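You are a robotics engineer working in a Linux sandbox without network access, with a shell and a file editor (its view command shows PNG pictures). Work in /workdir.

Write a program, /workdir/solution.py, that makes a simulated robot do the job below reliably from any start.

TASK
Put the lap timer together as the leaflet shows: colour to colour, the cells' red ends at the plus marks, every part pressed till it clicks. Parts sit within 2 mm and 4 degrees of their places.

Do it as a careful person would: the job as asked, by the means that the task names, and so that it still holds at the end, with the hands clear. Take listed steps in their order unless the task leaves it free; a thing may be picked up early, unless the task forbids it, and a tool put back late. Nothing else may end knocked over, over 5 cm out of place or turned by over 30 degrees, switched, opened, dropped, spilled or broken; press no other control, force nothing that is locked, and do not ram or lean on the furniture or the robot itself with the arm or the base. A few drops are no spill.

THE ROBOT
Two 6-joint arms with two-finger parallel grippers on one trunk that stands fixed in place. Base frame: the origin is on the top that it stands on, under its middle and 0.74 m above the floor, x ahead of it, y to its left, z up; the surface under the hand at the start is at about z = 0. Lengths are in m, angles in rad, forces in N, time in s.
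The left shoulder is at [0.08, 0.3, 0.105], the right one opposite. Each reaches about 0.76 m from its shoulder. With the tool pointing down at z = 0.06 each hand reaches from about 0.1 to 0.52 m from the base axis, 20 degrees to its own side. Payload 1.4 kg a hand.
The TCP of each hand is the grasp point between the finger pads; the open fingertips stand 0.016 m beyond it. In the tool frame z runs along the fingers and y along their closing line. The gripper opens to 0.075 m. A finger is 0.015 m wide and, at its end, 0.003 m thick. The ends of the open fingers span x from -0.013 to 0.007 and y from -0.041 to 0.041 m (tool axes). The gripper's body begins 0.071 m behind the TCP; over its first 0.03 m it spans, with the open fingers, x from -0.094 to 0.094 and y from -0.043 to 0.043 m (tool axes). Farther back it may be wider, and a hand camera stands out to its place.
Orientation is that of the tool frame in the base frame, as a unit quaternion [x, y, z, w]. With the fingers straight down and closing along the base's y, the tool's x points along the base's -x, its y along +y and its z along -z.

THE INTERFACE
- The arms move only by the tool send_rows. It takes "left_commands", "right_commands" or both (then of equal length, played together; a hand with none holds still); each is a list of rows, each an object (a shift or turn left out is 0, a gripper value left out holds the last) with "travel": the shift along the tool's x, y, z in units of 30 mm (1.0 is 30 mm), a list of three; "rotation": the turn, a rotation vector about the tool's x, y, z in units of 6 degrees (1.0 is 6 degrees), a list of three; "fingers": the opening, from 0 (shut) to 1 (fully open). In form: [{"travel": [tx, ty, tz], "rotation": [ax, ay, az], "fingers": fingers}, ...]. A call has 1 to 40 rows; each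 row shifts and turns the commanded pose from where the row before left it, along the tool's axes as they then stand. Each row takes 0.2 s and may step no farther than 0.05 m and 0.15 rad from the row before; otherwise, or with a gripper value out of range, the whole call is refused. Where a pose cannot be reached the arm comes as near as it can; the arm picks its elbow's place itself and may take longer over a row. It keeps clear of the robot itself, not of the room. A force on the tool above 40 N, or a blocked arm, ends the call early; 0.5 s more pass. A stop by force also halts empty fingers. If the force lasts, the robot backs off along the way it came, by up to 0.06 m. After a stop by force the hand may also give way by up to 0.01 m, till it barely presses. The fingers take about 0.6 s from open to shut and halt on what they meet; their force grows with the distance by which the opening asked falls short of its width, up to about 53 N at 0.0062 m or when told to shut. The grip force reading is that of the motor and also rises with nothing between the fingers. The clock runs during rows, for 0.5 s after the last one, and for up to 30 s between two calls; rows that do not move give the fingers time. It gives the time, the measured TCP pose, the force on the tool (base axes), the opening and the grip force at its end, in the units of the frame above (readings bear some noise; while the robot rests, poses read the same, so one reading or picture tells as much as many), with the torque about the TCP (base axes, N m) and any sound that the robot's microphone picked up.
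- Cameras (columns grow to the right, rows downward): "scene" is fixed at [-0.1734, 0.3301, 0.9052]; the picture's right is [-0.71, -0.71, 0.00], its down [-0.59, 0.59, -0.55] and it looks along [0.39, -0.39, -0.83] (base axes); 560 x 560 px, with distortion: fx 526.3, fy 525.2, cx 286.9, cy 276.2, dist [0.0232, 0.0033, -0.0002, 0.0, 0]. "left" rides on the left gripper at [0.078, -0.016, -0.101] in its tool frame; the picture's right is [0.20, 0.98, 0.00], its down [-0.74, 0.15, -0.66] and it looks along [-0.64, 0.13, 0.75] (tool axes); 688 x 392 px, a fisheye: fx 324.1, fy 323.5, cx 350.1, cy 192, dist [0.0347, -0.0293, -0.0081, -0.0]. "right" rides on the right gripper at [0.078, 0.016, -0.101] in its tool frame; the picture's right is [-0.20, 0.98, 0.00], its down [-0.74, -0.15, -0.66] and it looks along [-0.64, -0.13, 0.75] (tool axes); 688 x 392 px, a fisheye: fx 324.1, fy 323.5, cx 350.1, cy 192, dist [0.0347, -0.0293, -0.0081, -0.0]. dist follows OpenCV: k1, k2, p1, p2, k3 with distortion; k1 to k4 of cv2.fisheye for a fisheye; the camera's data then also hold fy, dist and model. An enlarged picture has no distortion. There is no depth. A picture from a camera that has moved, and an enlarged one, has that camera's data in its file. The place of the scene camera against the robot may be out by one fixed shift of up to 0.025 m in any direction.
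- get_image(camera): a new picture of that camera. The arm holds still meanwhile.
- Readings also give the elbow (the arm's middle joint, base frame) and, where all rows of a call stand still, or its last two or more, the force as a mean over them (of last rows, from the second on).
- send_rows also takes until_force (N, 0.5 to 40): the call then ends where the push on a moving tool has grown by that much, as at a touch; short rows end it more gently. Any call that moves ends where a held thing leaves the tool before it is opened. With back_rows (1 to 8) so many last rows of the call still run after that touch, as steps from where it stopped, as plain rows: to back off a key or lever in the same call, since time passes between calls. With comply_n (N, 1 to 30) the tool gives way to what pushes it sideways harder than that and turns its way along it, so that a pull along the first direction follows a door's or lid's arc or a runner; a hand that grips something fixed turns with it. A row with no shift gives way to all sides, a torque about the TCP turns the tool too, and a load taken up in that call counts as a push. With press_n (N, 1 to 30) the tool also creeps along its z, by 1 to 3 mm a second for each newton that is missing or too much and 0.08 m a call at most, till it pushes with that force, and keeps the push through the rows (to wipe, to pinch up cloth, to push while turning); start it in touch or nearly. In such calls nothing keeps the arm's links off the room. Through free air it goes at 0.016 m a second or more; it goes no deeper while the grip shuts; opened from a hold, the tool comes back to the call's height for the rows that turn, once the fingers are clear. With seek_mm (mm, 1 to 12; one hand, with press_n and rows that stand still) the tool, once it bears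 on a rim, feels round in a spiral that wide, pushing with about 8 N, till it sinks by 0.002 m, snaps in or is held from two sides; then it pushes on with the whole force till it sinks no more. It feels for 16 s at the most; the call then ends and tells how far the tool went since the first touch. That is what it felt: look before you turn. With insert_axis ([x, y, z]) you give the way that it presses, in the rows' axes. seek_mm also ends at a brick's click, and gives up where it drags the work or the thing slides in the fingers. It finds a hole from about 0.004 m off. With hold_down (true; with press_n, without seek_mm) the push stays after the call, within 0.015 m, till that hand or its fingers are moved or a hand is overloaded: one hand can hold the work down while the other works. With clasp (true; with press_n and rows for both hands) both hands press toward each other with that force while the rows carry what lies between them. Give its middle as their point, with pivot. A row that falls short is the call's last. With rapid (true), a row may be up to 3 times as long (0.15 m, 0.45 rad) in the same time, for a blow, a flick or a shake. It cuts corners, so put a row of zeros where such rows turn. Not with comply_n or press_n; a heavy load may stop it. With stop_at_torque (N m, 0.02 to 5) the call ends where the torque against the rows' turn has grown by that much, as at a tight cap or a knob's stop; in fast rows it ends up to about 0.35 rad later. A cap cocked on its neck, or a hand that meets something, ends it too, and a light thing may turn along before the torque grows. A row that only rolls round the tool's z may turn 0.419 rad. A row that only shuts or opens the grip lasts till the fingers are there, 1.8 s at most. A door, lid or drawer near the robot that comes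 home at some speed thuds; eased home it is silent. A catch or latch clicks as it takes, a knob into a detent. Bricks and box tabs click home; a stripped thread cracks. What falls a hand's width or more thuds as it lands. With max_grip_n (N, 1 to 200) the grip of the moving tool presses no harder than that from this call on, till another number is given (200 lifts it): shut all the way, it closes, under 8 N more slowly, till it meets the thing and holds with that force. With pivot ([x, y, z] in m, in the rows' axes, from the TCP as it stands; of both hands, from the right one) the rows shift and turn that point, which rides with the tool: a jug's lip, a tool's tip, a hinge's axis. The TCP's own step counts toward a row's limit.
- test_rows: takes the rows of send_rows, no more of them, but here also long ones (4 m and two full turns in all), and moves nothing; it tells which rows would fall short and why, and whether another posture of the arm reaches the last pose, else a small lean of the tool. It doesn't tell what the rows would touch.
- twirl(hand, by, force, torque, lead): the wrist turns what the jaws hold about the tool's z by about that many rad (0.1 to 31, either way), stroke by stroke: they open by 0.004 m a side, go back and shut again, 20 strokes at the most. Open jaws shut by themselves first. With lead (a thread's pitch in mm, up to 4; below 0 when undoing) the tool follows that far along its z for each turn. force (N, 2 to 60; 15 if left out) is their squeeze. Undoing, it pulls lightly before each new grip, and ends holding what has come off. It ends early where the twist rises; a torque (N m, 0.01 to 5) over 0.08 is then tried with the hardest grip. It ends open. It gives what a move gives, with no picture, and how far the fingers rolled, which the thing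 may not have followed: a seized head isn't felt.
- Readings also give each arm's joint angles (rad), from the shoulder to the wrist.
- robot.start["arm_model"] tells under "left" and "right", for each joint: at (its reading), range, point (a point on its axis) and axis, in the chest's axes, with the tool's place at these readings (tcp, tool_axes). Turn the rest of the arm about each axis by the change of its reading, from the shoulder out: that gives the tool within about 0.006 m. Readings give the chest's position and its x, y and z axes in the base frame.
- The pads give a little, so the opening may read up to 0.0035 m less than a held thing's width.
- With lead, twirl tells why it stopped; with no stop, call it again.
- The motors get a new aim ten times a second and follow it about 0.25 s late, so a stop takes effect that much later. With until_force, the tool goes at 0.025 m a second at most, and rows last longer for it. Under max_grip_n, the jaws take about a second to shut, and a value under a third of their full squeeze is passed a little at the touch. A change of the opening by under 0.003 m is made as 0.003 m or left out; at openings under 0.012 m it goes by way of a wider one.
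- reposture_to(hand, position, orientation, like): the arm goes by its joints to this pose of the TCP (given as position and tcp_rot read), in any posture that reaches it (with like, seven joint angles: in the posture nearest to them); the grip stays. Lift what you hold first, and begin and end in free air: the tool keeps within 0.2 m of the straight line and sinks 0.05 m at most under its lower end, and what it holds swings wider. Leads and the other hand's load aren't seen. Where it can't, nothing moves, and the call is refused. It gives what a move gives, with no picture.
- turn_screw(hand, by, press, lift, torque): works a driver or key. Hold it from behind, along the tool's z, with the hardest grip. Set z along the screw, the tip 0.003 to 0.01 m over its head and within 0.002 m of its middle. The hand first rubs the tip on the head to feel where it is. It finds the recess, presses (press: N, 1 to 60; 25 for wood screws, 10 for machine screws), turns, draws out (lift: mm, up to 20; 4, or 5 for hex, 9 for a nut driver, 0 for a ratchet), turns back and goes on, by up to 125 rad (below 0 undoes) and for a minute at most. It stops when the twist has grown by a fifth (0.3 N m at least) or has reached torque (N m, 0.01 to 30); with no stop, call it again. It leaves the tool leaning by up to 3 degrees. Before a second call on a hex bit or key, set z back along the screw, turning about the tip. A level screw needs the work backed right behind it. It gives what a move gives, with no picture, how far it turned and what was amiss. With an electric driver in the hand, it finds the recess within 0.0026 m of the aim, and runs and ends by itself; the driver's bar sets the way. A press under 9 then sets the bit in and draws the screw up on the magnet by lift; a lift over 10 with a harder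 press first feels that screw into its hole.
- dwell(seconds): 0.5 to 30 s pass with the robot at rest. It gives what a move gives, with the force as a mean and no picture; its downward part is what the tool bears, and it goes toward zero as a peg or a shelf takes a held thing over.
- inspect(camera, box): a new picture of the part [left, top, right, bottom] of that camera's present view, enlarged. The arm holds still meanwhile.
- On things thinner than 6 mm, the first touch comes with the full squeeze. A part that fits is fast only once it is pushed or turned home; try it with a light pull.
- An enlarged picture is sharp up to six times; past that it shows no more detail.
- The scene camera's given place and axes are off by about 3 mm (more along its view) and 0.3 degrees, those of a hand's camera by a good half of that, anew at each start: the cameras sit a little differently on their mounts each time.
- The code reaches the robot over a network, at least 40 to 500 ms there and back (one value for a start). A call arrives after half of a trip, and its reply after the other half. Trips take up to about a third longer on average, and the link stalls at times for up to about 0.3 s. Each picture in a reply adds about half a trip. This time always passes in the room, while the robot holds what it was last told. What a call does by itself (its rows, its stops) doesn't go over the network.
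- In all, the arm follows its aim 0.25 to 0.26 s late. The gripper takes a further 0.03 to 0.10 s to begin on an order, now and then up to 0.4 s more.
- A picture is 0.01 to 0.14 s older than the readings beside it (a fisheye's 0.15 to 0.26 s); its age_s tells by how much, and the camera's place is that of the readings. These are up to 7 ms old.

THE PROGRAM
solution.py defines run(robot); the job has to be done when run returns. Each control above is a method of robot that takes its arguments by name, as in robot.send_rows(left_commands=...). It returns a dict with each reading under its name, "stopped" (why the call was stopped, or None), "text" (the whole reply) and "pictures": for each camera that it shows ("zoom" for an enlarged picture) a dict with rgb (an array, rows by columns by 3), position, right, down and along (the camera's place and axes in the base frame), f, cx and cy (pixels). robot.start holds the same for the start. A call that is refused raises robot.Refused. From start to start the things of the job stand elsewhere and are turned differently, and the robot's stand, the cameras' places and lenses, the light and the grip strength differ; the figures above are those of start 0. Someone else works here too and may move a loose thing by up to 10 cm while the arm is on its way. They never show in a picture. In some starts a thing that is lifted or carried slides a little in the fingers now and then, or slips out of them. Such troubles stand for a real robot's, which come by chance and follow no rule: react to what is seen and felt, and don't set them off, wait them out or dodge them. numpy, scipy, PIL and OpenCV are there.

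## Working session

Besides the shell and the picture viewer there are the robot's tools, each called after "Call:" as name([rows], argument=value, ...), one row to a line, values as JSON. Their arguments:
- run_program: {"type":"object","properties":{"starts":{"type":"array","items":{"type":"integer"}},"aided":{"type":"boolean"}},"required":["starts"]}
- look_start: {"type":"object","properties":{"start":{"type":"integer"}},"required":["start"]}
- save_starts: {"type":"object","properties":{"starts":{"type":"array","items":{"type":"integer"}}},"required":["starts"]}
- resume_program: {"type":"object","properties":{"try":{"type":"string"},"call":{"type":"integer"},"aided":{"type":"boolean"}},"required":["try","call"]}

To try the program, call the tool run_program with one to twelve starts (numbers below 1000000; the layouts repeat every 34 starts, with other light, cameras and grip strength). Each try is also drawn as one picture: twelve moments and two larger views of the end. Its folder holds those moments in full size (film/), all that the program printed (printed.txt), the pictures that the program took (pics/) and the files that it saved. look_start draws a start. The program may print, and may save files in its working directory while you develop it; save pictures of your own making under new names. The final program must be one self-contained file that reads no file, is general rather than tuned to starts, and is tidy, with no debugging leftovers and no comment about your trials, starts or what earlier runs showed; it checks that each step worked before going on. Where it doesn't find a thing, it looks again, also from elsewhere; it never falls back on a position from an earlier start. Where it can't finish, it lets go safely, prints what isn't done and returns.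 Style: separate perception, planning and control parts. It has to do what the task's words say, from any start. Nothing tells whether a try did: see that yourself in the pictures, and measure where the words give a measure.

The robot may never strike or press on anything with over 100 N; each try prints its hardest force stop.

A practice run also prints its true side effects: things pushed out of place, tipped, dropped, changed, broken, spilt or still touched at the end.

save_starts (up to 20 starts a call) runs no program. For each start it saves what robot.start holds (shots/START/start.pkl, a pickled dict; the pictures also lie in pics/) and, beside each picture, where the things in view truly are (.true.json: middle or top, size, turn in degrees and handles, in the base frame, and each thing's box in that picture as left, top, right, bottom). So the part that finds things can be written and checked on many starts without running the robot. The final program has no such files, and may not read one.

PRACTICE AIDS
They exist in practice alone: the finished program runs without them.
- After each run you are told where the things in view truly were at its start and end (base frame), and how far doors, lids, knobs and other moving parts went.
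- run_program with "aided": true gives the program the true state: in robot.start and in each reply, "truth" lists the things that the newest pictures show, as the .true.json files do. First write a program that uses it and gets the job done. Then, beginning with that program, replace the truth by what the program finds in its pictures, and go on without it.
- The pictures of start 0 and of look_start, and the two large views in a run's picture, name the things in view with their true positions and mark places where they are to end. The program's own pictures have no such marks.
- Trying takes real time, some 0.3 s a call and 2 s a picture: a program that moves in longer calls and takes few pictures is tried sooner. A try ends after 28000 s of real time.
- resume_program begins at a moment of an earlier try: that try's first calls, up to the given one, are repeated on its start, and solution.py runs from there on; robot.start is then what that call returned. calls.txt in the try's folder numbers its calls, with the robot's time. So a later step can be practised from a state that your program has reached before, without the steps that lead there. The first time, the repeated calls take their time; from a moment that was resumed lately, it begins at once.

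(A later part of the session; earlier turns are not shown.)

```bash
cd /workdir; cat src/c_arms.py src/g_bench.py src/n_survey.py src/f_calibration.py
```

```text
# ======================================================================================
# The robot's own build
# ======================================================================================

MIRROR = {"left": -1, "right": 1}
UPPER_ARM, FOREARM, WRIST, MOTOR, FOREARM_BEND, MOTOR_BEND = 0.264, 0.2522, 0.0739, 0.066, -0.2403, -1.74
SHOULDER, WRIST_TO_TCP = np.array([0.02, 0, 0.105]), np.array([0.044, 0, 0.1664])
LOWEST = np.array([-2.583, -1.536, 0.035, -1.536, 0.035, -2.059])
HIGHEST = np.array([3.019, 2.059, 3.054, 1.536, 3.107, 2.059])
RESTING = np.array([0, -0.85, 1.97, 1.1, np.pi / 2, 0])
FULL_OPENING = 0.075


def foot_of(side):
    return np.array([0.06, -0.3 * MIRROR[side], 0])


def chain(side, joints):
    """In the axes of the arm's foot: shoulder, elbow, forearm's end, wrist and its motor, and the tool's pose."""
    q = np.moveaxis(joints, -1, 0)
    mirror, swing = MIRROR[side], spins(2, MIRROR[side] * q[0])
    slopes = np.stack([q[1], q[1] + q[2] + FOREARM_BEND, q[1] + q[2] + q[3], q[1] + q[2] + q[3] + MOTOR_BEND], -1)
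    steps = np.stack([np.sin(slopes), 0 * slopes, np.cos(slopes)], -1) * [[UPPER_ARM], [FOREARM], [WRIST], [MOTOR]]
    knuckles = SHOULDER + np.concatenate([0 * steps[..., :1, :], np.cumsum(steps, -2)], -2)
    knuckles = knuckles @ np.swapaxes(swing[..., :3, :3], -1, -2)
    tool = swing @ spins(1, slopes[..., 2]) @ spins(0, mirror * (q[4] - np.pi / 2)) @ spins(2, mirror * q[5])
    tool[..., :3, 3] = knuckles[..., 3, :] + tool[..., :3, :3] @ WRIST_TO_TCP
    return knuckles, tool


def unchain(side, tools):
    """The joint angles for tool poses given in the axes of the arm's foot; NaN where out of reach."""
    wrist = carry(tools, -WRIST_TO_TCP)
    swing = np.arctan2(wrist[..., 1], wrist[..., 0])
    local = spins(2, -swing) @ tools
    slope = np.arctan2(local[..., 0, 2], local[..., 2, 2]) % (2 * np.pi)
    out = np.hypot(wrist[..., 0], wrist[..., 1]) - SHOULDER[0] - WRIST * np.sin(slope)
    up = wrist[..., 2] - SHOULDER[2] - WRIST * np.cos(slope)
    cosine = (out ** 2 + up ** 2 - UPPER_ARM ** 2 - FOREARM ** 2) / (2 * UPPER_ARM * FOREARM)
    bend = np.where(np.abs(cosine) < 1, np.arccos(np.clip(cosine, -1, 1)), np.nan)
    lift = np.arctan2(out, up) - np.arctan2(FOREARM * np.sin(bend), UPPER_ARM + FOREARM * cosine)
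    mirror, elbow = MIRROR[side], bend - FOREARM_BEND
    return np.stack([mirror * swing, lift, elbow, slope - lift - elbow,
                     np.pi / 2 - mirror * np.arcsin(np.clip(local[..., 1, 2], -1, 1)),
                     mirror * np.arctan2(local[..., 1, 0], local[..., 1, 1])], -1)


class Build:
    """An arm as it truly stands: the pose of its foot, and by how much its joints' readings are off."""

    def __init__(self, side, foot, offsets):
        self.side, self.foot, self.offsets = side, foot, offsets

    def joints(self, tools):
        return unchain(self.side, inverse(self.foot) @ tools)

    def tool(self, joints):
        return self.foot @ chain(self.side, joints)[1]

    def knuckles(self, joints):
        return carry(self.foot, chain(self.side, joints)[0])

    def true_pose(self, reading):
        return self.tool(unchain(self.side, shift(-foot_of(self.side)) @ reading) + self.offsets)

    def reading(self, tools):
        return shift(foot_of(self.side)) @ chain(self.side, self.joints(tools) - self.offsets)[1]

    def slack(self, joints):
        """How far the joints are from the ends of their ranges, from a straight elbow and from a wrist
        right over the shoulder; negative when out of reach."""
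        low, high = LOWEST + np.maximum(self.offsets, 0), HIGHEST + np.minimum(self.offsets, 0)
        room = np.minimum(joints - low, high - joints)
        room[..., 2] -= 0.3
        wrist = chain(self.side, joints * [0, 1, 1, 1, 1, 1])[0][..., 3, :]
        return np.nan_to_num(np.minimum(room.min(-1), 5 * (wrist[..., 0] - 0.045)), nan=-1.0)


@functools.cache
def gripper_shape(opening):
    """The fingers as their own camera sees them."""
    half = opening / MM / 2
    outline = [(7.3, 16.3, 3.3), (-3.3, 16.3, 3.3), (8.5, -8, 8.5), (-25, -8, 8.5)]
    root = [(8.5, -8, 8.5), (-25, -8, 8.5), (10, -56, 26), (-70, -56, 26)]
    solids = [Solid("any", [(x, side * (half + k * thick), z) for x, z, thick in piece for k in (0, 1)], traced=False)
              for side in (-1, 1) for piece in (outline, root)]
    reach = max(43, half + 26)
    return Shape(solids + [block("any", (-96, 10), (-reach, reach), (-90, -54), traced=False)])


def bar(start, end, radius):
    """A shape and its pose that stand for a round bar between two points."""
    axis = end - start
    return (Shape([rod("any", radius / MM, (-radius / MM, (length(axis) + radius) / MM), traced=False)]),
            pose_of(frame_from(axis, X + 0.3 * Y), start))


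def arm_bars(build, joints):
    """The arm's links and its hand as bars: start, end and radius."""
    shoulder, elbow, forearm_end, wrist, motor = build.knuckles(joints)
    hand = [((-44, 0, -166), (-44, 0, -90), 45), ((0, 0, -112), (92, 16 * MIRROR[build.side], -112), 22),
            ((-44, -35, -72), (-44, 35, -72), 58), ((-10, -40, -20), (-10, 40, -20), 38)]
    return ([(foot_of(build.side), shoulder, 0.046), (shoulder, elbow, 0.045), (elbow, forearm_end, 0.05),
             (forearm_end, wrist, 0.05), (wrist, motor, 0.038)]
            + [(*carry(build.tool(joints), np.array([a, b]) * MM), radius * MM) for a, b, radius in hand])


def stands(height):
    """The foot of the camera's post, and the plates of the arms as blocks of this height (mm)."""
    plate = Shape([block("any", (-37, 37), (-104, 104), (0, height), traced=False)])
    socket = Shape([rod("any", 52, (0, 44), traced=False), rod("any", 37, (44, 82), traced=False)])
    return [(socket, np.eye(4))] + [(plate, shift(foot_of(side))) for side in MIRROR]


POST = [(0 * Z, 0.06 * Z, 0.036), (np.array([0.01, 0, 0.06]), np.array([-0.133, 0, 0.47]), 0.024)]
PLATES, STANDS = stands(4), stands(62)  # as they look, and the room over them that no hand may enter


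# ======================================================================================
# What is known of the work table
# ======================================================================================

class Bench:
    """The table's corners, what has been seen of it, and the poses of the base, the parts and the other things."""

    SPOTS = np.stack(np.meshgrid(np.arange(-0.3, 1, 0.01), np.arange(-1, 1, 0.01), 0, indexing="ij"), -1)[:, :, 0]

    def __init__(self):
        self.steps = leaflet_steps()
        self.parts = [part for step in self.steps for part in step]
        self.table = np.array([[-0.05, -0.42], [0.49, 0.42]])  # at first just the room that the hands start in
        self.wood = np.zeros(self.SPOTS.shape[:2], bool)
        self.doubt = np.ones(self.SPOTS.shape[:2], np.float32)  # how likely a missing part is to lie there
        self.base = None
        self.fixtures = {}

    def things(self, *left_out):
        """Shapes and poses of all that stands on the table, but for the parts or shapes named."""
        things = [(part.kind.shape, part.pose) for part in self.parts
                  if part.pose is not None and part.state != "held" and part not in left_out]
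        return things + [(shape, pose) for shape, pose in [(BASE, self.base), *self.fixtures.items()]
                         if pose is not None and shape not in left_out]

    def mounted(self):
        return [part for part in self.parts if part.state in ("placed", "seated")]

    def timer_face(self):
        """The shape by which the timer is known, the lid once that is on and else the base, and its pose in the timer."""
        return next(((LID.shape, part.seat) for part in self.mounted() if part.kind is LID), (BASE, np.eye(4)))

    def move_timer(self, pose):
        self.base = flat_pose(*pose[:2, 3], heading(pose[:3, 0]))
        for part in self.mounted():
            part.pose = self.base @ part.seat

    def on_table(self, points, margin=0.0):
        return np.all((points[..., :2] > self.table[0] + margin) & (points[..., :2] < self.table[1] - margin), -1)

    def measure_table(self, view):
        """Widen the table to the wood that a view shows."""
        self.wood |= view.sample((view.mask("wood") > 0.5) & ~view.cover(view.blockers), view.project(self.SPOTS))
        solid = cv2.morphologyEx(self.wood.astype(np.uint8), cv2.MORPH_OPEN, np.ones((5, 5)))
        count, labels, boxes, _ = cv2.connectedComponentsWithStats(cv2.dilate(solid, np.ones((3, 3))))
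        if count > 1:
            spots = self.SPOTS[(labels == 1 + boxes[1:, 4].argmax()) & (solid > 0), :2]
            for axis in (0, 1):
                lines, counts = np.unique(spots[:, axis], return_counts=True)
                ends = lines[counts >= min(12, counts.max())][[0, -1]] + (0.01, -0.01)
                self.table[:, axis] = np.sort([*self.table[:, axis], *ends])[[0, -1]]

    def note_seen(self, view):
        """Lower the doubt where a view shows the table sharply, and well away from whatever is in its way."""
        clear = ~view.cover(view.blockers + [entry for entry in self.fixtures.items() if entry[0] is LEAFLET],
                            0.03 * view.f)
        pixels = view.project(self.SPOTS)
        self.doubt[view.sample(clear, pixels) & view.shows(pixels, 30) & (view.scale(self.SPOTS) > 1 / MM)] *= 0.15

    def suspect(self, point, radius, weight):
        self.doubt += weight * np.exp(-np.sum((self.SPOTS - point)[..., :2] ** 2, -1) / radius ** 2)

    def most_doubtful(self, tried):
        """The point of the table within reach around which a missing part is most likely to lie."""
        reach = np.min([np.linalg.norm(self.SPOTS - foot_of(side), axis=-1) for side in MIRROR], axis=0)
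        doubt = self.doubt * (self.on_table(self.SPOTS, 0.02) & (reach < 0.62))
        doubt *= Terrain(self.things() + STANDS, self.table).height(self.SPOTS, 0) < 0.045
        gain = cv2.GaussianBlur(doubt, (0, 0), 6) * np.sqrt(doubt)
        for point in tried:
            gain *= 1 - 0.8 * np.exp(-np.sum((self.SPOTS - point) ** 2, -1) / 0.07 ** 2)
        return self.SPOTS.reshape(-1, 3)[gain.argmax()]

    def missing(self):
        return [part for part in self.parts if part.pose is None]


class Survey:
    """Finds the things on the table, and keeps the bench's record of them up to date."""

    MIDDLE = np.array([0.3, 0, 0])

    def __init__(self, worker):
        self.worker, self.bench = worker, worker.bench
        self.grounds = [PEG_BLOCK, CELL_REST]

    def begin(self):
        worker, bench, ridges = self.worker, self.bench, RidgeMap()
        worker.rest()
        name = self.find_base()
        for side in sorted(MIRROR, key=lambda side: side != name):
            worker.calibrate(side)
        self.find_leaflet()
        for count, view in enumerate(self.sweep(), 1):
            bench.measure_table(view)
            ridges.add(view, bench.things(PEG_BLOCK, CELL_REST))
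            if not bench.missing() and count >= 6 or count >= 24:
                poses = {shape: ridges.find(shape) for shape in (PEG_BLOCK, CELL_REST)}
                bench.fixtures.update({shape: pose for shape, pose in poses.items() if pose is not None})
                if count >= 16 or all(pose is not None for pose in poses.values()):
                    break
        self.grounds = GROUNDS
        for part in bench.parts:
            if part.pose is not None:
                self.note(part, part.pose, part.pose[:3, 3] + Z)

    def overviews(self, point, radius, sides=MIRROR):
        """Wide pictures of the surroundings of a point, by the hands' cameras from several sides."""
        sights = []
        for side in [*sides] * 3:
            try:
                self.worker.face(point, 0.38, [side], sights)
            except NoWay:
                continue
            view = self.worker.view(side, point, radius)
            sights.append(unit(point - view.eye))
            yield side, view

    def find_base(self):
        first = [("scene", self.worker.view("scene", self.MIDDLE, 0.36))]
        for name, view in itertools.chain(first, self.overviews(self.MIDDLE, 0.36)):
            fit = find_marked(view, BASE, [])
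            if fit:
                self.bench.base = flat_pose(*fit.pose[:2, 3], heading(fit.pose[:3, 0]))
                return name
        raise Trouble("the timer's base is nowhere to be seen")

    def find_leaflet(self):
        views = []
        for _, view in self.overviews(self.MIDDLE + 0.12 * X, 0.75):
            views.append(view)
            pose = find_leaflet(views, self.bench.things()) if len(views) > 1 else None
            if pose is not None:
                self.bench.fixtures[LEAFLET] = pose
                break
        for view in views:
            self.bench.measure_table(view)

    def sweep(self):
        """Look the table over with the hands' cameras, the most doubtful places first; yields each view."""
        tried, sights = [], []
        while len(tried) < 40:
            point = self.bench.most_doubtful(tried)
            shun = [sight for sight, other in zip(sights, tried) if length(other - point) < 0.1]
            tried.append(point)
            sights.append(0 * Z)
            try:
                view = self.worker.view(self.worker.face(point, 0.3, shun=shun), point, 0.18)
            except NoWay:
                continue
            sights[-1] = unit(point - view.eye)
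            self.take_in(view)
            yield view

    def search(self, part):
        if not any(part.pose is not None for _ in self.sweep()):
            raise Trouble(f"the {part.kind.name} is nowhere to be seen")

    def take_in(self, view, *known):
        """Bring the record of the loose parts, but for those named, up to date with a view."""
        bench = self.bench
        bench.note_seen(view)
        for part in bench.parts:
            if part.state == "loose" and part.pose is not None and part not in known:
                self.check(view, part)
        for part in bench.missing():
            fit = part.kind is LID and find_marked(view, LID.shape, bench.things(), (0, 0.015, 0.03))
            if fit:
                part.pose = fit.pose
        sightings, riddles = find_parts(view, [part.kind for part in bench.missing()], bench.things(), self.grounds,
                                        lambda point: bench.on_table(point, -0.02))
        for sighting in sightings:
            part = next((part for part in bench.missing() if part.kind is sighting.kind), None)
            if part:
                self.note(part, sighting.pose, view.eye)
        for point in riddles:
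            bench.suspect(point, 0.03, 5)

    def note(self, part, pose, eye):
        part.pose = settled(part.kind.shape, pose, eye, self.bench.things(part))

    def check(self, view, part):
        """Fit a part anew if the view shows its place, and give it up as missing if it is plainly not there."""
        others = self.bench.things(part)
        if agreement(view, part.kind.shape, part.pose, others)[2] > 0.6:
            sighting = Sighting(view, part.kind, part.pose, others)
            if sighting.good:
                self.note(part, sighting.pose, view.eye)
            elif sighting.share > 0.85 and sighting.fill < 0.45:
                self.lose(part)

    def lose(self, part):
        self.bench.suspect(part.pose[:3, 3], 0.1, 5)
        self.bench.suspect(part.pose[:3, 3], 0.3, 0.5)
        part.pose, part.state = None, "loose"

    def examine(self, side, part):
        """A close look at a part that isn't held, and at its surroundings; False if it isn't there."""
        shape, others = part.kind.shape, self.bench.things(part)
        middle = carry(part.pose, shape.middle)
        view = self.worker.view(side, middle, shape.radius + 0.04)
        sightings = [Sighting(view, part.kind, guess, others)
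                     for guess in slide_onto(view, shape, part.pose, 0.012 * view.scale(middle), others, 1)]
        if part.kind is not LID:
            sightings += recognise(view, [part.kind], view.project(middle), others)
        best = best_of(sightings)
        print("   examine", part.kind.name, [round(s.merit) for s in sightings], "q%.2f f%.2f" % (max(s.fit.quality for s in sightings), max(s.fill for s in sightings)), best and (difference(best.pose, part.pose) / np.repeat([MM, DEG], 3)).round(1))
        if best:
            self.note(part, best.pose, view.eye)
            self.take_in(view, part)
        else:
            self.lose(part)
            self.take_in(self.worker.view(side, middle, 0.17))
        return best is not None

    def sight_timer(self, view, in_front=()):
        """The timer's pose in a view, or None if it isn't made out."""
        bench = self.bench
        shape, offset = bench.timer_face()
        others = [thing for thing in bench.things(BASE) if thing[0] is not shape] + list(in_front)
        fit = Fit([view], shape, bench.base @ offset, stiffness((8, 8, 4), (1, 1, 3)), 24, others=others, count=1200)
        print("   timer", round(fit.quality, 2), fit.count, (difference(fit.pose, bench.base @ offset) / np.repeat([MM, DEG], 3)).round(1), fit.count and (np.sqrt(np.diag(fit.covariance)) / np.repeat([MM, DEG], 3)).round(2))
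        return fit.pose @ inverse(offset) if fit.quality > 0.4 and fit.count > 60 else None

    def find_timer(self, side):
        """Look for the timer from farther off, and note it if it has been moved."""
        bench = self.bench
        shape, offset = bench.timer_face()
        riders = [(part.kind.shape, inverse(offset) @ part.seat) for part in bench.mounted() if part.kind.shape is not shape]
        for _, view in self.overviews(bench.base[:3, 3], 0.22, [side]):
            fit = find_marked(view, shape, bench.things(BASE, *bench.mounted()), [offset[2, 3]], riders)
            if fit:
                change = difference(fit.pose @ inverse(offset), bench.base)
                if length(change[:2]) > 0.005 or abs(change[5]) > 2 * DEG:
                    bench.move_timer(fit.pose @ inverse(offset))
                return


# ======================================================================================
# Perception: where the arms and the cameras truly are
# ======================================================================================

def tool_reading(reply, side):
    return pose_of(Rotation.from_quat(reply[f"{side}_tcp_rot"]).as_matrix(), reply[f"{side}_position"])


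class Rig:
    """The errors of the arms' readings and of the cameras' places, learnt from sightings of the timer's base."""

    ARM_SPREAD = np.r_[np.array([0.7, 0.7, 0.7, 4, 1.5, 2.5]) * DEG, [4 * MM] * 3, [0.5 * DEG] * 2,
                       [1.5 * MM] * 3, [0.25 * DEG] * 3]
    SPREAD = np.r_[ARM_SPREAD, ARM_SPREAD, 1, 1, 10]

    def __init__(self, start):
        self.homes = {side: tool_reading(start, side) for side in MIRROR}
        self.given_mounts = {side: inverse(self.homes[side]) @ camera_pose(start["pictures"][side]) for side in MIRROR}
        self.builds, self.mounts, self.sightings = {}, {}, []
        self.adopt(np.zeros(len(self.SPREAD)))

    def adopt(self, values):
        self.values = values
        for side, own in zip(MIRROR, values[:34].reshape(2, -1)):
            build = Build(side, pose_of(turn([*own[9:11], 0]), foot_of(side)), own[:6])
            build.foot[:3, 3] += (self.homes[side] - build.true_pose(self.homes[side]))[:3, 3] + own[6:9]
            self.builds[side], self.mounts[side] = build, nudged(self.given_mounts[side], own[11:])
        self.base = flat_pose(*values[34:])

    def camera(self, name, given):
        """The true pose of a camera whose pose is given as this."""
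        if name == "scene":
            return given
        return self.builds[name].true_pose(given @ inverse(self.given_mounts[name])) @ self.mounts[name]

    def learn(self, name, view, fit):
        """Take in one more sighting of the base, and explain all of them anew."""
        lever = fit.pose[:3, 3] - view.eye
        wobble = stiffness(0.6, 0.2, about=-0.6 * lever)
        weight = np.linalg.cholesky(np.linalg.inv(fit.covariance + np.linalg.inv(wobble))).T
        if not self.sightings:
            self.values[34:] = *fit.pose[:2, 3], heading(fit.pose[:3, 0])
        self.sightings.append((name, view.given, inverse(view.camera) @ fit.pose, weight))
        found = least_squares(self.misfits, self.values / self.SPREAD, loss="soft_l1", f_scale=2.5, max_nfev=12)
        self.adopt(found.x * self.SPREAD)

    def misfits(self, scaled):
        self.adopt(scaled * self.SPREAD)
        return np.concatenate([scaled] + [weight @ difference(self.camera(name, given) @ seen, self.base)
                                          for name, given, seen, weight in self.sightings])

    def sighted(self, name):
        return sum(sighting[0] == name for sighting in self.sightings)
```

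```bash
cd /workdir; cat src/d_vision.py src/e_finding.py
```

```text
# ======================================================================================
# Perception: pictures, and the fitting of shapes to them
# ======================================================================================

TABLE_TINT = np.array([1.0, 0.815, 0.59], np.float32)


def likeness(hsv, colour):
    """How well (0 to 1) HSV values agree with a colour, given as an index or an array of them."""
    h, s, v = np.moveaxis(hsv, -1, 0)
    margins = []
    for table in (COLOUR_TABLE, GLARE_TABLE):
        hue, spread, low_s, high_s, low_v, high_v = np.moveaxis(table[colour], -1, 0)
        off_hue = np.abs((h - hue + 180) % 360 - 180) * np.where(low_s > 0, 1, np.clip((s - 0.12) / 0.18, 0, 1))
        margins.append(np.minimum.reduce([(spread - off_hue) / 8, (s - low_s) / 0.14, (high_s - s) / 0.14,
                                          (v - low_v) / 0.08, (high_v - v) / 0.2]))
    return np.clip(0.5 + np.maximum(*margins), 0, 1)


def table_tone(rgb):
    """The usual colour of the table's wood in a picture, or None if little of it shows."""
    pixels = np.ascontiguousarray(rgb[::4, ::4], np.float32)
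    h, s, v = np.moveaxis(cv2.cvtColor(pixels, cv2.COLOR_RGB2HSV), -1, 0)
    wood = (h > 20) & (h < 48) & (s > 0.22) & (s < 0.62) & (v > 0.15) & (v < 0.98)
    return np.median(pixels[wood], axis=0) if wood.mean() > 0.03 else None


def camera_pose(picture):
    axes = np.array([picture["right"], picture["down"], picture["along"]], float).T
    return pose_of(Rotation.from_matrix(axes).as_matrix(), picture["position"])


class View:
    """An undistorted picture, the pose of its camera and the things known to stand in the way."""

    def __init__(self, picture, camera, tints, blockers):
        """`tints` lists how the wood looked to this camera so far; the picture's colours are set right by them."""
        rgb = picture["rgb"].astype(np.float32) / 255
        tone = table_tone(rgb)
        if tone is not None:
            tints.append(tone / tone[0])
        level = np.percentile(rgb[::4, ::4], 92) + 0.05 if tone is None else tone[0]
        self.rgb = rgb * (0.7 / level * TABLE_TINT / np.median(tints or [TABLE_TINT], axis=0)).astype(np.float32)
        self.given = camera_pose(picture)
        self.f, self.centre = picture["f"], np.array([picture["cx"], picture["cy"]])
        self.size = np.array(self.rgb.shape[1::-1])
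        self.camera, self.blockers = camera, list(blockers)
        self._blurred = {}

    @property
    def eye(self):
        return self.camera[:3, 3]

    def blurred(self, sigma):
        if sigma not in self._blurred:
            self._blurred[sigma] = cv2.GaussianBlur(self.rgb, (0, 0), sigma)
        return self._blurred[sigma]

    def hsv(self):
        if "hsv" not in self._blurred:
            self._blurred["hsv"] = cv2.cvtColor(self.blurred(1.0), cv2.COLOR_RGB2HSV)
        return self._blurred["hsv"]

    def mask(self, colour):
        return likeness(self.hsv(), COLOUR_INDEX[colour])

    def project(self, points):
        local = (np.asarray(points) - self.eye) @ self.camera[:3, :3]
        return local[..., :2] / np.maximum(local[..., 2:], 1e-3) * self.f + self.centre

    def rays(self, pixels):
        flat = (np.asarray(pixels, float) - self.centre) / self.f
        return unit(np.concatenate([flat, np.ones_like(flat[..., :1])], -1) @ self.camera[:3, :3].T)

    def on_level(self, pixels, height):
        rays = self.rays(pixels)
        return self.eye + rays * ((height - self.eye[2]) / np.minimum(rays[..., 2:], -1e-3))

    def shows(self, pixels, margin=0):
        return np.all((pixels >= margin) & (pixels <= self.size - 1 - margin), axis=-1)

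    def sample(self, image, pixels):
        """An image's values at pixels; naught outside the picture."""
        columns, rows = np.moveaxis(np.clip(pixels + 0.5, 0, self.size - 1).astype(int), -1, 0)
        return (image[rows, columns].T * self.shows(pixels).T).T

    def scale(self, points):
        """Pixels per metre at points."""
        return self.f / np.maximum((points - self.eye) @ self.camera[:3, 2], 0.02)

    def first_hit(self, things, rays):
        """Depth, thing number, solid number and colour of what each ray meets first."""
        depth = np.full(len(rays), np.inf)
        thing, solid, colour = (np.full(len(rays), value) for value in (-1, -1, ANY))
        for number, (shape, pose) in enumerate(things):
            d, s = shape.cast(carry(inverse(pose), self.eye), rays @ pose[:3, :3])
            closer = d < depth
            if closer.any():
                depth[closer], thing[closer], solid[closer] = d[closer], number, s[closer]
                colour[closer] = shape.tints(pose, self.eye, rays[closer], d[closer], s[closer])
        return depth, thing, solid, colour

    def cover(self, things, margin=0):
        """The pixels that these things take up, widened by so many pixels."""
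        covered = np.zeros(self.size[::-1], np.uint8)
        for shape, pose in things:
            for solid in shape.solids:
                points = carry(pose, solid.points)
                if ((points - self.eye) @ self.camera[:3, 2]).max() > 0.03:
                    outline = cv2.convexHull(np.clip(self.project(points), -2e4, 2e4).astype(np.int32))
                    cv2.fillConvexPoly(covered, outline, 1)
        return cv2.dilate(covered, np.ones((2 * int(margin) + 1,) * 2, np.uint8)) > 0


class Outline:
    """The edges of a shape that a view should show, with the colours expected on both sides."""

    def __init__(self, view, shape, pose, others=(), count=260):
        self.view = view
        scale = view.scale(carry(pose, shape.middle))
        spacing = max(3.0, 14 * min(shape.radius * scale, 450) / count) / scale
        points, tangents, owner, crease = shape.contour(carry(inverse(pose), view.eye), spacing)
        self.points, self.tangents, self.spacing = points, tangents, spacing
        pixels, normals = self.place(pose)
        framed = view.shows(pixels, 4)
        self.keep(framed)
        pixels, normals, owner, crease = pixels[framed], normals[framed], owner[framed], crease[framed]
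        things = [(shape, pose), *others, *view.blockers]
        distance = np.linalg.norm(carry(pose, self.points) - view.eye, axis=1)
        bevel = np.array([s.bevel for s in shape.solids])[owner]
        step = (np.maximum(1.5, (0.25 * MM + 0.45 * bevel) * view.f / distance))[:, None] * normals
        hits = view.first_hit(things, view.rays(np.vstack([pixels - step, pixels + step])))
        depth, thing, solid, colours = (column.reshape(2, -1) for column in hits)
        own = (thing == 0) & (solid == owner)
        covered = (~own & (depth < distance - 1.5 * MM - 6 * np.linalg.norm(step, axis=1) * distance / view.f)).any(0)
        contrast = (SHADED[colours[0]] != SHADED[colours[1]]) | (colours == ANY).any(0)
        distinct = np.where(crease, own.all(0), own.any(0) & contrast)
        mirrors_table = (own & (colours == ANY)).any(0) & ~crease
        self.colours, self.crease = colours.T, crease
        self.faint = np.where(shape.colours[owner] == STEEL, mirrors_table, crease)
        self.keep(distinct & ~covered, "colours", "crease", "faint")

    def keep(self, chosen, *more):
        for name in ("points", "tangents", *more):
            setattr(self, name, getattr(self, name)[chosen])

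    def place(self, pose):
        pixels = self.view.project(carry(pose, self.points))
        ahead = unit(self.view.project(carry(pose, self.points + 0.1 * MM * self.tangents)) - pixels)
        return pixels, ahead[:, ::-1] * (1, -1)

    def response(self, pixels, normals, offsets, stride):
        """How much the picture looks like the expected edge at these offsets along the normals."""
        image = self.view.blurred(0.8 * stride)
        spots = pixels[:, None] + offsets[None, :, None] * normals[:, None]
        sideways = 1.5 * stride * normals[:, None, ::-1] * (1, -1)
        profile = sum(cv2.remap(image, (spots + k * sideways).astype(np.float32), None, cv2.INTER_LINEAR,
                                borderMode=cv2.BORDER_REPLICATE) for k in (-1, 0, 1)) / 3
        hsv = cv2.cvtColor(profile, cv2.COLOR_RGB2HSV)
        tone = np.sqrt(profile + 0.02)
        slope = tone[:, 4:-2] - tone[:, 2:-4]
        slope = np.linalg.norm(slope - 0.6 * slope.mean(2, keepdims=True), axis=2)
        first, second = (likeness(hsv, self.colours[:, k, None]) for k in (0, 1))
        agree = (0.05 + first[:, :-6]) * (0.05 + second[:, 6:])
        change = np.maximum(first[:, :-6] - first[:, 6:], second[:, 6:] - second[:, :-6])
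        vague = self.crease | (COLOUR_TABLE[self.colours, 5] - COLOUR_TABLE[self.colours, 4] > 2.9).all(1)
        gate = agree * np.where(vague[:, None], 0.7, 0.25 + 0.75 * np.clip(change, 0, 1))
        return slope, gate

    def match(self, pose, reach):
        """For each edge point: the pixel of the best edge within reach, its normal and a weight."""
        pixels, normals = self.place(pose)
        stride = 1 if reach <= 10 else 2 if reach <= 24 else 4
        half = int(np.ceil(reach / stride)) + 1
        offsets = np.arange(-half - 3, half + 4) * float(stride)
        slope, gate = self.response(pixels, normals, offsets, stride)
        offsets = offsets[3:-3]
        peak = np.zeros(slope.shape, bool)
        peak[:, 1:-1] = (slope[:, 1:-1] >= slope[:, :-2]) & (slope[:, 1:-1] > slope[:, 2:])
        merit = np.where(peak, gate * slope / (slope + 0.03), 0)
        best = np.clip(np.argmax(merit * np.exp(-0.7 * (offsets / reach) ** 2), axis=1), 1, len(offsets) - 2)
        rows = np.arange(len(best))
        before, at, after = (slope[rows, best + k] for k in (-1, 0, 1))
        fine = np.clip(0.5 * (before - after) / np.minimum(before - 2 * at + after, -1e-6), -0.5, 0.5)
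        found = pixels + (offsets[best] + fine * stride)[:, None] * normals
        return found, normals, np.clip(merit[rows, best] / 0.4, 0, 1) ** 2

    def equations(self, pose, found, normals):
        """Misfits in pixels, and how they change with a twist of the pose."""
        view = self.view
        arms = self.points @ pose[:3, :3].T
        local = (arms + pose[:3, 3] - view.eye) @ view.camera[:3, :3]
        flat = local[:, :2] / local[:, 2:]
        gradient = np.column_stack([normals, -np.sum(normals * flat, 1)]) * (view.f / local[:, 2:])
        gradient = gradient @ view.camera[:3, :3].T
        misfit = np.sum(normals * (found - flat * view.f - view.centre), 1)
        return misfit, np.hstack([gradient, np.cross(arms, gradient)])


def stiffness(shifts, turns, axes=np.eye(3), about=np.zeros(3)):
    """Information matrix of a belief that is uncertain by these mm and degrees along the axes.

    The shifts hold for the point that lies `about` from the origin of the pose."""
    to_point = np.eye(6)
    to_point[:3, 3:] = np.cross(np.eye(3), about).T
    spread = np.r_[np.broadcast_to(shifts, 3) * MM, np.broadcast_to(turns, 3) * DEG]
    root = (np.kron(np.eye(2), axes.T) / spread[:, None]) @ to_point
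    return root.T @ root


class Fit:
    """A shape's pose, refined on the edges of one or more views from a guess and a prior belief."""

    def __init__(self, views, shape, guess, belief, reach=12, prior=None, others=(), count=260):
        prior = guess if prior is None else prior
        self.pose, self.quality, self.count, self.extent = guess, 0.0, 0, 0.0
        self.information, self.outlines = np.zeros((6, 6)), []
        reaches = [reach]
        while reaches[-1] > 3.1:
            reaches.append(max(3.0, reaches[-1] * 0.6))
        for stage, reach in enumerate(reaches + [3.0]):
            if stage % 2 == 0:
                self.outlines = [o for o in (Outline(v, shape, self.pose, others, count) for v in views)
                                 if len(o.points) > 5]
            if not self.outlines:
                return
            matches = [o.match(self.pose, reach) for o in self.outlines]
            trust = np.concatenate([m[2] * np.where(o.faint, 0.4, 1) for o, m in zip(self.outlines, matches)])
            for _ in range(3):
                parts = [o.equations(self.pose, *m[:2]) for o, m in zip(self.outlines, matches)]
                misfit, jacobian = (np.concatenate(column) for column in zip(*parts))
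                noise = max(1.0, reach / 3)
                weight = trust / (1 + (misfit / noise) ** 2) ** 2 / (2.5 * noise) ** 2
                self.information = jacobian.T @ (weight[:, None] * jacobian)
                pull = jacobian.T @ (weight * misfit) - belief @ difference(self.pose, prior)
                self.pose = nudged(self.pose, np.linalg.solve(self.information + belief, pull))
        plain = ~np.concatenate([o.faint for o in self.outlines])
        self.count = int(plain.sum())
        self.extent = sum(o.spacing * np.sum(~o.faint) for o in self.outlines)
        self.quality = float(np.sum((np.sqrt(trust) / (1 + (misfit / 2) ** 4))[plain]) / max(self.count, 1))
        self.covariance = np.linalg.inv(self.information + belief)


VIVID = ("red", "orange", "yellow", "green", "blue", "purple")


def slide_onto(view, shape, pose, reach, others=(), choices=2):
    """Poses, shifted across the line of sight by up to `reach` pixels, at which the colours agree best."""
    outline = Outline(view, shape, pose, others, count=400)
    if len(outline.points) < 10:
        return [pose]
    pixels, normals = outline.place(pose)
    cell, span = 4, int(reach / 4) + 1
    score = np.zeros((2 * span + 1, 2 * span + 1), np.float32)
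    for colour in VIVID:
        side = (SHADED[outline.colours] == SHADED[COLOUR_INDEX[colour]]) @ np.array([-1, 1])
        if np.count_nonzero(side) < 3:
            continue
        mask = cv2.GaussianBlur(cv2.resize(view.mask(colour), None, fx=1 / cell, fy=1 / cell,
                                           interpolation=cv2.INTER_AREA), (0, 0), 1.2)
        template = np.zeros(mask.shape, np.float32)
        for sign, distance in ((1, 3), (-1, -9)):
            spots = ((pixels + side[:, None] * distance * normals)[side != 0] / cell).astype(int)
            np.add.at(template, tuple(np.clip(spots, 0, np.array(mask.shape[::-1]) - 1).T[::-1]), sign)
        score += cv2.matchTemplate(np.pad(mask, span), template, cv2.TM_CCORR)
    offsets = (np.indices(score.shape)[::-1] - span) * cell
    score *= np.exp(-0.3 * np.sum(offsets ** 2, 0) / reach ** 2)
    middle = carry(pose, outline.points.mean(0))
    poses = []
    for _ in range(choices):
        row, column = np.unravel_index(score.argmax(), score.shape)
        if score[row, column] <= 0:
            break
        poses.append(shift(view.camera[:3, :2] @ offsets[:, row, column] / view.scale(middle)) @ pose)
        score[max(row - 5, 0):row + 6, max(column - 5, 0):column + 6] = 0
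    return poses or [pose]


# ======================================================================================
# Perception: finding things in pictures
# ======================================================================================

def blobs(view, colour, hidden, busy=None):
    """Middles (pixels) and areas (square mm) of the patches of one colour, the largest first.

    Where the picture is `busy`, narrow strips of the colour are passed over."""
    mask = ((view.mask(colour) > 0.6) & ~hidden).astype(np.uint8)
    if busy is not None:
        width = int(0.01 * view.scale(view.on_level(view.size / 2, 0.02))) + 1
        closed = cv2.morphologyEx(mask, cv2.MORPH_CLOSE, np.ones((width // 4 + 1,) * 2))
        mask[busy] = cv2.morphologyEx(closed, cv2.MORPH_OPEN, cv2.getStructuringElement(2, (width, width)))[busy]
    _, _, boxes, middles = cv2.connectedComponentsWithStats(mask)
    spots = view.on_level(middles[1:], 0.015)
    areas = boxes[1:, 4] * ((spots - view.eye) @ view.camera[:3, 2] / view.f / MM) ** 2
    return [(middles[1 + i], areas[i]) for i in np.argsort(-areas) if boxes[1 + i, 4] > 8]


def find_marked(view, shape, others, levels=(0,), riders=()):
    """The base or the lid, known by its row of four coloured marks; a Fit or None.

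    It stands at one of the levels. Riders are things that it bears, with their poses in its axes."""
    marks = {s.colour: s.points.mean(0) for s in shape.solids if s.colour in SOCKET_X and s.points[0, 1] > 0}
    hidden = view.cover([thing for thing in others if thing[0] is LEAFLET] + view.blockers)
    patches = {colour: np.reshape([pixel for pixel, area in blobs(view, colour, hidden) if 40 < area < 1600][:12], (-1, 2))
               for colour in marks}
    guesses = []
    for level, (a, b) in itertools.product(levels, itertools.combinations(marks, 2)):
        seen = {colour: view.on_level(patches[colour], mark[2] + level) for colour, mark in marks.items()}
        for p, q in itertools.product(seen[a], seen[b]):
            if abs(length(q - p) / length(marks[b] - marks[a]) - 1) < 0.2:
                pose = flat_pose(0, 0, heading(q - p))
                pose[:3, 3] = (p + q) / 2 - carry(pose, (marks[a] + marks[b]) / 2)
                misses = [np.linalg.norm(seen[c] - carry(pose, marks[c]), axis=1).min(initial=1) for c in marks]
                guesses.append((np.exp(-(np.array(misses) / 0.012) ** 2).sum(), pose))
    guesses.sort(key=lambda guess: -guess[0])
    tried = []
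    for _, pose in guesses:
        if len(tried) < 5 and all(length(difference(pose, other) * [1, 1, 1, 0, 0, 0.1]) > 0.008 for other in tried):
            tried.append(pose)
            near = [*others, *((rider, pose @ place) for rider, place in riders)]
            fit = Fit([view], shape, pose, stiffness(15, 8), 0.012 * view.scale(pose[:3, 3]), others=near, count=600)
            if fit.quality > 0.6 and fit.count > 120 and agreement(view, shape, fit.pose, near)[0] > 0.6:
                return fit
    return None


def agreement(view, shape, pose, others):
    """How well the picture has a shape's colours where it shows, the area of that (square mm), and its share."""
    pixels = view.project(carry(pose, shape.points))
    low, high = np.clip([pixels.min(0), pixels.max(0)], -view.size, 2 * view.size)
    grid = np.stack(np.meshgrid(*np.linspace(low, high, 44).T), -1).reshape(-1, 2)
    rays = view.rays(grid)
    whole = np.isfinite(view.first_hit([(shape, pose)], rays)[0])
    grid, rays = grid[whole & view.shows(grid)], rays[whole & view.shows(grid)]
    _, thing, _, colours = view.first_hit([(shape, pose), *others, *view.blockers], rays)
    telling = (thing == 0) & (colours != ANY)
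    likes = likeness(view.sample(view.hsv(), grid[telling]), colours[telling])
    area = np.prod((high - low) / 43) / (view.scale(carry(pose, shape.middle)) * MM) ** 2
    return likes.sum() / max(len(likes), 1), area * len(likes), np.sum(thing == 0) / max(whole.sum(), 1)


def find_leaflet(views, others):
    """The leaflet, known by its pale printed sheet with wood before its foot; a pose or None."""
    def on_sheet(xs, heights):
        return [(x, -96.5 + 0.5 * s, 2 + 0.866 * s) for x in xs for s in heights]

    along = np.linspace(-195, 195, 9)
    probes = (on_sheet(along, (15, 70, 140, 210, 270)), on_sheet((-235, 235), (40, 100, 160, 220, 280)),
              [(x, -112, 0) for x in np.linspace(-220, 220, 14)])
    grid = itertools.product(np.arange(0.4, 0.9, 0.012), np.arange(-0.5, 0.5, 0.015), np.arange(-114, -65, 6) * DEG)
    x, y, angle = np.array(list(grid)).T
    poses = spins(2, angle)
    poses[:, 0, 3], poses[:, 1, 3] = x, y
    scores = np.zeros(len(poses))
    for view in views:
        free, wood = ~view.cover([*others, *view.blockers]), view.mask("wood")
        pale = np.minimum(view.mask("white"), 1 - wood)
        grain = np.abs(view.blurred(0.8) - view.blurred(2.4)).mean(2) * cv2.erode(1 - wood, np.ones((5, 5))) * free
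        printed = np.minimum(cv2.GaussianBlur(pale, (0, 0), 2), cv2.GaussianBlur(grain, (0, 0), 8) / 0.01)
        for points, mask in zip(probes, (2 * (printed - 0.5), 0.5 * (0.5 - printed), wood - 0.6)):
            pixels = view.project(carry(poses, np.array(points) * MM))
            scores += view.sample(mask * free, pixels).mean(1)
    fit = Fit(views, LEAFLET, poses[scores.argmax()], stiffness((20, 20, 3), (1, 1, 5)), 20, others=others)
    return fit.pose if scores.max() > 0.5 and fit.quality > 0.25 else None


class RidgeMap:
    """A plan of the table that shows where there are sharp edges in the wood, as a mean over many views."""

    CELL = 2 * MM
    SPOTS = np.stack(np.meshgrid(np.arange(-0.1, 0.7, CELL), np.arange(-0.8, 0.8, CELL), 0.005, indexing="ij"), -1)[:, :, 0]

    def __init__(self):
        self.sums, self.counts = np.zeros((2, *self.SPOTS.shape[:2]), np.float32)

    def add(self, view, things):
        scale = view.scale(view.on_level(view.size / 2, 0)) * MM
        light = np.log(view.rgb.mean(2) + 0.03)
        fine, coarse = (cv2.GaussianBlur(light, (0, 0), max(width, width * scale / 1.6)) for width in (0.75, 2))
        h, s, v = np.moveaxis(view.hsv(), -1, 0)
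        wood = (h > 18) & (h < 48) & (s > 0.2) & (s < 0.72) & (v > 0.12) & ~view.cover(things + view.blockers, 3)
        wood = cv2.erode(wood.astype(np.uint8), np.ones((2 * int(3 * scale) + 1,) * 2))
        pixels = view.project(self.SPOTS)
        seen = view.sample(wood, pixels) * (view.scale(self.SPOTS) > 1 / MM)
        self.sums += seen * view.sample(np.minimum(cv2.dilate(np.abs(fine - coarse), np.ones((3, 3))) / 0.06, 1), pixels)
        self.counts += seen

    def find(self, shape):
        """The pose of a wooden slab with pegs, or None."""
        plan = (self.sums - 0.25 * self.counts) / np.maximum(self.counts, 1)
        half, reach = shape.solids[0].points.max(0)[:2], int(shape.radius / self.CELL) + 8
        spots = (np.indices((2 * reach + 1,) * 2).transpose(1, 2, 0) - reach) * self.CELL
        pegs, padded = np.array([solid.profile[:2] for solid in shape.solids[1:]]), np.pad(plan, reach)
        best, pose = 0.25, None
        for angle in np.arange(0, 180, 2) * DEG:
            local = spots @ turn(angle * Z)[:2, :2]
            off_rim = np.abs((np.abs(local) - half).max(-1))
            edges = np.exp(-(np.minimum(off_rim, np.linalg.norm(local[:, :, None] - pegs, axis=-1).min(-1)) / 0.002) ** 2)
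            plain = np.abs(off_rim - 0.009) < 0.003
            template = (edges / edges.sum() - plain / plain.sum()).astype(np.float32)
            _, score, _, spot = cv2.minMaxLoc(cv2.matchTemplate(padded, template, cv2.TM_CCORR))
            if score > best:
                best, pose = score, flat_pose(*self.SPOTS[spot[::-1]][:2], angle)
        print("   slab", round(best, 2), pose is not None and (pose[:2, 3], heading(pose[:3, 0]) / DEG))
        return pose


def poses_by_colour(view, kind, pixel, hidden, level):
    """Poses in which a part that lies near this pixel would show its colours as they are there, the best first."""
    shape, inner, outer = kind.shape, 21, 42
    cell = shape.radius * view.scale(view.on_level(pixel, level + 0.01)) / 18
    warp = np.column_stack([np.eye(2) * cell, pixel - outer * cell])

    def patch(image):
        return cv2.warpAffine(image, warp, (2 * outer + 1,) * 2, flags=cv2.INTER_LINEAR | cv2.WARP_INVERSE_MAP)

    hsv = cv2.cvtColor(patch(view.blurred(max(1.0, round(cell / 2.5)))), cv2.COLOR_RGB2HSV)
    free = patch((~hidden).astype(np.float32))
    maps = {colour: (likeness(hsv, colour) - 0.45) * free
            for colour in {GREY, *shape.colours, *SHADED[shape.colours]} - {STEEL, ANY}}
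    rays = view.rays(pixel + cell * (np.indices((2 * inner + 1,) * 2)[::-1].reshape(2, -1).T - inner))
    found = []
    for rest in kind.rests:
        for pose in spins(2, evenly(1 if kind.round and abs(rest[2, 2]) > 0.9 else 24)) @ raised(rest, level):
            height = carry(pose, shape.middle)[2]
            pose[:2, 3] += view.on_level(pixel, height)[:2]
            colours = view.first_hit([(shape, pose)], rays)[3].reshape(2 * inner + 1, -1)
            score = sum(cv2.matchTemplate(fitting, (colours == colour).astype(np.float32), cv2.TM_CCORR)
                        for colour, fitting in maps.items() if colour in colours)
            _, best, _, spot = cv2.minMaxLoc(score)
            moved = view.on_level(pixel + cell * (np.array(spot) + inner - outer), height) - view.on_level(pixel, height)
            found.append((best, shift(moved) @ pose))
    return [pose for best, pose in sorted(found, key=lambda entry: -entry[0]) if best > 0]


def support(points, things):
    """The height of the things, or else of the table, under each point."""
    eye = points.mean(0) + 3 * Z
    rays = unit(points - eye)
    depths = [shape.cast(carry(inverse(pose), eye), rays @ pose[:3, :3])[0] for shape, pose in things]
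    return np.maximum(eye[2] + rays[:, 2] * np.min(depths, axis=0, initial=np.inf), 0)


def settled(shape, pose, eye, things):
    """A pose moved along the line of sight till the shape rests on what is under it, if it nearly does."""
    points = carry(pose, np.vstack([shape.points] + [(s.points + s.points[::-1]) / 2 for s in shape.solids]))
    middle = carry(pose, shape.middle)
    points[:, :2] += 3 * MM * unit((middle - points)[:, :2])
    gap = np.min(points[:, 2] - support(points, things))
    return shift(-gap * (middle - eye) / (middle - eye)[2]) @ pose if -7 * MM < gap < 4 * MM else pose


class Sighting:
    """A part fitted to a view, with measures of how well it accounts for what is seen."""

    def __init__(self, view, kind, guess, others, belief=None, reach=0.005):
        middle = guess[:3, :3] @ kind.shape.middle
        if belief is None:
            perched = kind is LID or support(carry(guess, kind.shape.points), others).max() > MM
            belief = stiffness((12, 12, 8 if perched else 3), (12, 12, 15) if perched else (4, 4, 15), about=middle)
        scale = view.scale(guess[:3, 3] + middle)
        self.kind, self.view = kind, view
        self.fit = Fit([view], kind.shape, guess, belief, max(5.0, reach * scale), others=others,
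                       count=600 if kind is LID else 260)
        self.pose = self.fit.pose
        self.fill, area, self.share = agreement(view, kind.shape, self.pose, others)
        self.merit = (self.fill - 0.45) * area + 6 * (self.fit.quality - 0.45) * self.fit.extent / MM
        self.good = self.fit.quality > 0.58 and self.fill > 0.68 and self.share > 0.4 and self.fit.count > 15


def recognise(view, kinds, pixel, others):
    """Sightings of the ways in which a part of these kinds may lie at a pixel."""
    rays = view.rays([pixel])
    depth, number, _, _ = view.first_hit([(shape, raised(pose, 0.012)) for shape, pose in others], rays)
    level = max(view.eye[2] + rays[0, 2] * depth[0] - 0.012, 0) if np.isfinite(depth[0]) else 0
    hidden = view.cover([thing for i, thing in enumerate(others) if not level or i != number[0]] + view.blockers)
    sightings = [Sighting(view, kind, guess, others) for kind in kinds
                 for guess in poses_by_colour(view, kind, pixel, hidden, level)[:8 if level else 5]]
    for first in sorted(sightings, key=lambda sighting: -sighting.merit)[:2]:
        sightings += [Sighting(view, first.kind, first.pose @ twin, others) for twin in first.kind.twins]
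    return sightings


def best_of(sightings):
    best = max(sightings, key=lambda sighting: sighting.merit, default=None)
    return best if best and best.good else None


def find_parts(view, kinds, others, grounds, wanted):
    """Sightings of parts of these kinds, on the table where `wanted` (a test on points) holds or on those
    of the other things that are `grounds`; and the spots of their colours that remain unexplained."""
    found, others, riddles = [], list(others), []
    margin = 0.004 * view.scale(view.on_level(view.size / 2, 0))
    claimed = view.cover([thing for thing in others if thing[0] not in grounds] + view.blockers, margin)
    busy = view.cover([thing for thing in others if thing[0] in grounds], margin)
    patches = [(area, colour, pixel) for colour in sorted({key for kind in kinds for key in kind.keys})
               for pixel, area in blobs(view, colour, claimed, busy)
               if 50 < area < 2000 and wanted(view.on_level(pixel, 0.012))]
    for _, colour, pixel in sorted(patches, key=lambda patch: (patch[1] not in VIVID, -patch[0]))[:20]:
        if not view.sample(view.cover([(s.kind.shape, s.pose) for s in found], 2), pixel):
            sighting = best_of(recognise(view, [kind for kind in SMALL_KINDS if colour in kind.keys], pixel, others))
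            if sighting and sighting.share > 0.65:
                found.append(sighting)
                others.append((sighting.kind.shape, sighting.pose))
            elif colour in VIVID:
                riddles.append(view.on_level(pixel, 0.012))
    return found, riddles
```

```bash
cd /workdir; cat dev/xj.py dev/x_common.py dev/rec.py dev/t8.py dev/lg.sh; cat dev/opts.py
```

```text
_adv=Job.advance
def _advance(self,part):
    checkpoint(self,self.worker.link.robot);_STATE['tag']=part.kind.name+' '+part.state
    print('==',part.kind.name,part.state,'t %.0f cpu %.0f'%(self.worker.link.readings['time_s'],_time.process_time()))
    if STOP(self,part): raise KeyboardInterrupt
    return _adv(self,part)
Job.advance=_advance
_take_in=Survey.take_in
def _ti(self,view,*k):
    a=set(self.bench.missing());r=_take_in(self,view,*k);b=set(self.bench.missing())
    if a!=b: print('   found',[(p.kind.name,(carry(p.pose,p.kind.shape.middle)*1e3).round().tolist()) for p in a-b],'lost',[p.kind.name for p in b-a])
    return r
Survey.take_in=_ti
STOP=lambda job,part: False
RESUME=None;PATCH=lambda job:None
if _os.path.exists('/workdir/dev/opts.py'): exec(open('/workdir/dev/opts.py').read())
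def run(robot):
    import traceback
    try:
        if RESUME: job=restore(RESUME,robot);PATCH(job)
        else:
            save_start(robot);job=Job(robot);job.survey.begin()
        try: job.assemble()
        except Trouble as t: print('RESULT gave up',t)
        job.leave()
    except KeyboardInterrupt: pass
    except Exception: print('RESULT crash',traceback.format_exc()[-1500:])
    print('RESULT',[p.kind.name for p in job.bench.parts if p.state!='seated'],'troubles',sum(p.troubles for p in job.bench.parts),'cpu %.0f'%_time.process_time())
exec(open('/workdir/dev/rec.py').read())
np.set_printoptions(suppress=True,linewidth=160,precision=3)
def tpose(t): return flat_pose(*t['centre'][:2],t['yaw']*DEG)
def tfind(name):
    return [t for t in _STATE['last'].get('truth') or [] if t['name']==name]
# executed in the namespace of the program: records views, prints calls
import pickle as _pk,time as _time,os as _os,json as _json
_LOG=[];_STATE={}
import re as _re,builtins as _b
_print=_b.print
def print(*a,**k):
    with open('log.txt','a') as f: _print('[%d]'%_STATE.get('n',0),*a,file=f)
    if a and isinstance(a[0],str) and a[0].startswith(('Not done','Done','RESULT')): _print(*a)

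def _clean(r): return {k:v for k,v in r.items() if k not in('pictures','truth','arm_model','text')}
def _shp(s):
    return s
_call=Link.call
def _rec_call(self,control,**a):
    r=_call(self,control,**a);_STATE['n']=_STATE.get('n',0)+1;_STATE['last']=r
    extra=[l for l in r['text'].splitlines() if not l.startswith(('time_s','left_','right_','chest','left joints','right joints','truth','every row','head pan','stops so far','{','[',' ')) and control not in('inspect','get_image')]
    extra=[e.replace('the force on the tool changed by as much as was asked','FORCE').split('; the commanded pose now')[0] for e in extra];extra=[e for e in extra if not (e.endswith('FORCE') and len(extra)==1)]
    if extra: print('   %s: %s'%(control,' | '.join(_re.sub(r'(, \d+){3,}','..',e)[:200] for e in extra[:4])))
    return r
Link.call=_rec_call
_view=Worker.view
def _rec_view(self,name,middle,radius):
    v=_view(self,name,middle,radius);r=_STATE['last'];p=r['pictures']['zoom']
    v.n=_STATE['n']
    rec=dict(n=v.n,name=name,p={k:x for k,x in p.items() if k!='rgb'},readings=_clean(self.link.readings),values=self.rig.values.copy(),truth=r.get('truth'),middle=np.array(middle),radius=radius,
      tag=_STATE.get('tag'),base=self.bench.base,table=self.bench.table,fixtures={n:self.bench.fixtures[globals()[n]] for n in('LEAFLET','PEG_BLOCK','CELL_REST') if globals()[n] in self.bench.fixtures},
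      parts=[(q.pose,q.state) for q in self.bench.parts],loads={s:l and (self.bench.parts.index(l.part),l.in_hand,l.width) for s,l in self.loads.items()})
    with open('views.pkl','ab') as f: _pk.dump(rec,f)
    return v
Worker.view=_rec_view
def save_start(robot):
    _pk.dump({k:v for k,v in robot.start.items()},open('start.pkl','wb'))

_NAMED={}
def _named():
    if not _NAMED:
        for n in('BASE','LEAFLET','PEG_BLOCK','CELL_REST'): _NAMED[n]=globals()[n]
        for k in SMALL_KINDS+[LID]: _NAMED[k.name]=k;_NAMED[k.name+' shape']=k.shape
    return _NAMED
def checkpoint(job,robot):
    ids={id(v):k for k,v in _named().items()};ids[id(robot)]='robot'
    class P(_pk.Pickler):
        def persistent_id(s,o): return ids.get(id(o)) or ('class:'+o.__name__ if isinstance(o,type) and globals().get(o.__name__) is o and o.__module__==Bench.__module__ else None)
    _os.makedirs('ck',exist_ok=True)
    with open('ck/%d.pkl'%_STATE['n'],'wb') as f: P(f).dump((job,_pk.load(open('start.pkl','rb'))))
def restore(path,robot):
    class U(_pk.Unpickler):
        def persistent_load(s,k): return robot if k=='robot' else globals()[k[6:]] if k.startswith('class:') else _named()[k]
    job,start=U(open(path,'rb')).load();_pk.dump(start,open('start.pkl','wb'));_STATE['n']=int(_os.path.basename(path)[:-4]);return job
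exec(open('/workdir/dev/eng.py').read());exec(open('/workdir/dev/lay.py').read())
for s in eval(sys.argv[1]):
    b=true_bench(s)
    if b is None: print(s,'no base');continue
    w=Worker(FakeRobot(s),b);t0=time.process_time();out=[]
    for step in b.steps:
        for p in step:
            seat=b.base@p.seat
            if p.pose is not None:
                ter=Terrain(b.things(p)+STANDS,b.table);r=Route([w.space(k,ter) for k in MIRROR],b,p,seat);m=r.takings(p.pose)
                nm=''.join(x[0] for x in p.kind.name.split())
                out.append('%s:%s'%(nm,'%s%.1f'%(m[0].side[0],m[0].cost) if m else 'NONE%s(%d)'%(p.pose[:2,3].round(2),np.isfinite(r.to_go).sum())))
            p.pose,p.state=seat,'seated'
    print(s,b.base[:2,3].round(2),'%.0fs'%(time.process_time()-t0),' '.join(out),flush=True)
#!/bin/bash
# compact log: lg.sh run [from-call] [to-call]
awk -v a=${2:-0} -v b=${3:-99999} '{n=substr($1,2,length($1)-2)+0; if(n>=a&&n<=b) print}' /workdir/runs/$1/log.txt | grep -v -E "stops so far[^|]*\| stopped in row [0-9]+ \([a-z]+ hand\): FORCE|stops so far[^|]*$" | sed -e 's/stops so far[^|]*| //' -e 's/  */ /g' -e 's/\[ /[/g' -e 's/ \]/]/g' -e 's/; the commanded pose.*//' | cut -c1-${W:-170}
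STOP=lambda job,part: job.worker.link.readings['time_s']>2000
```

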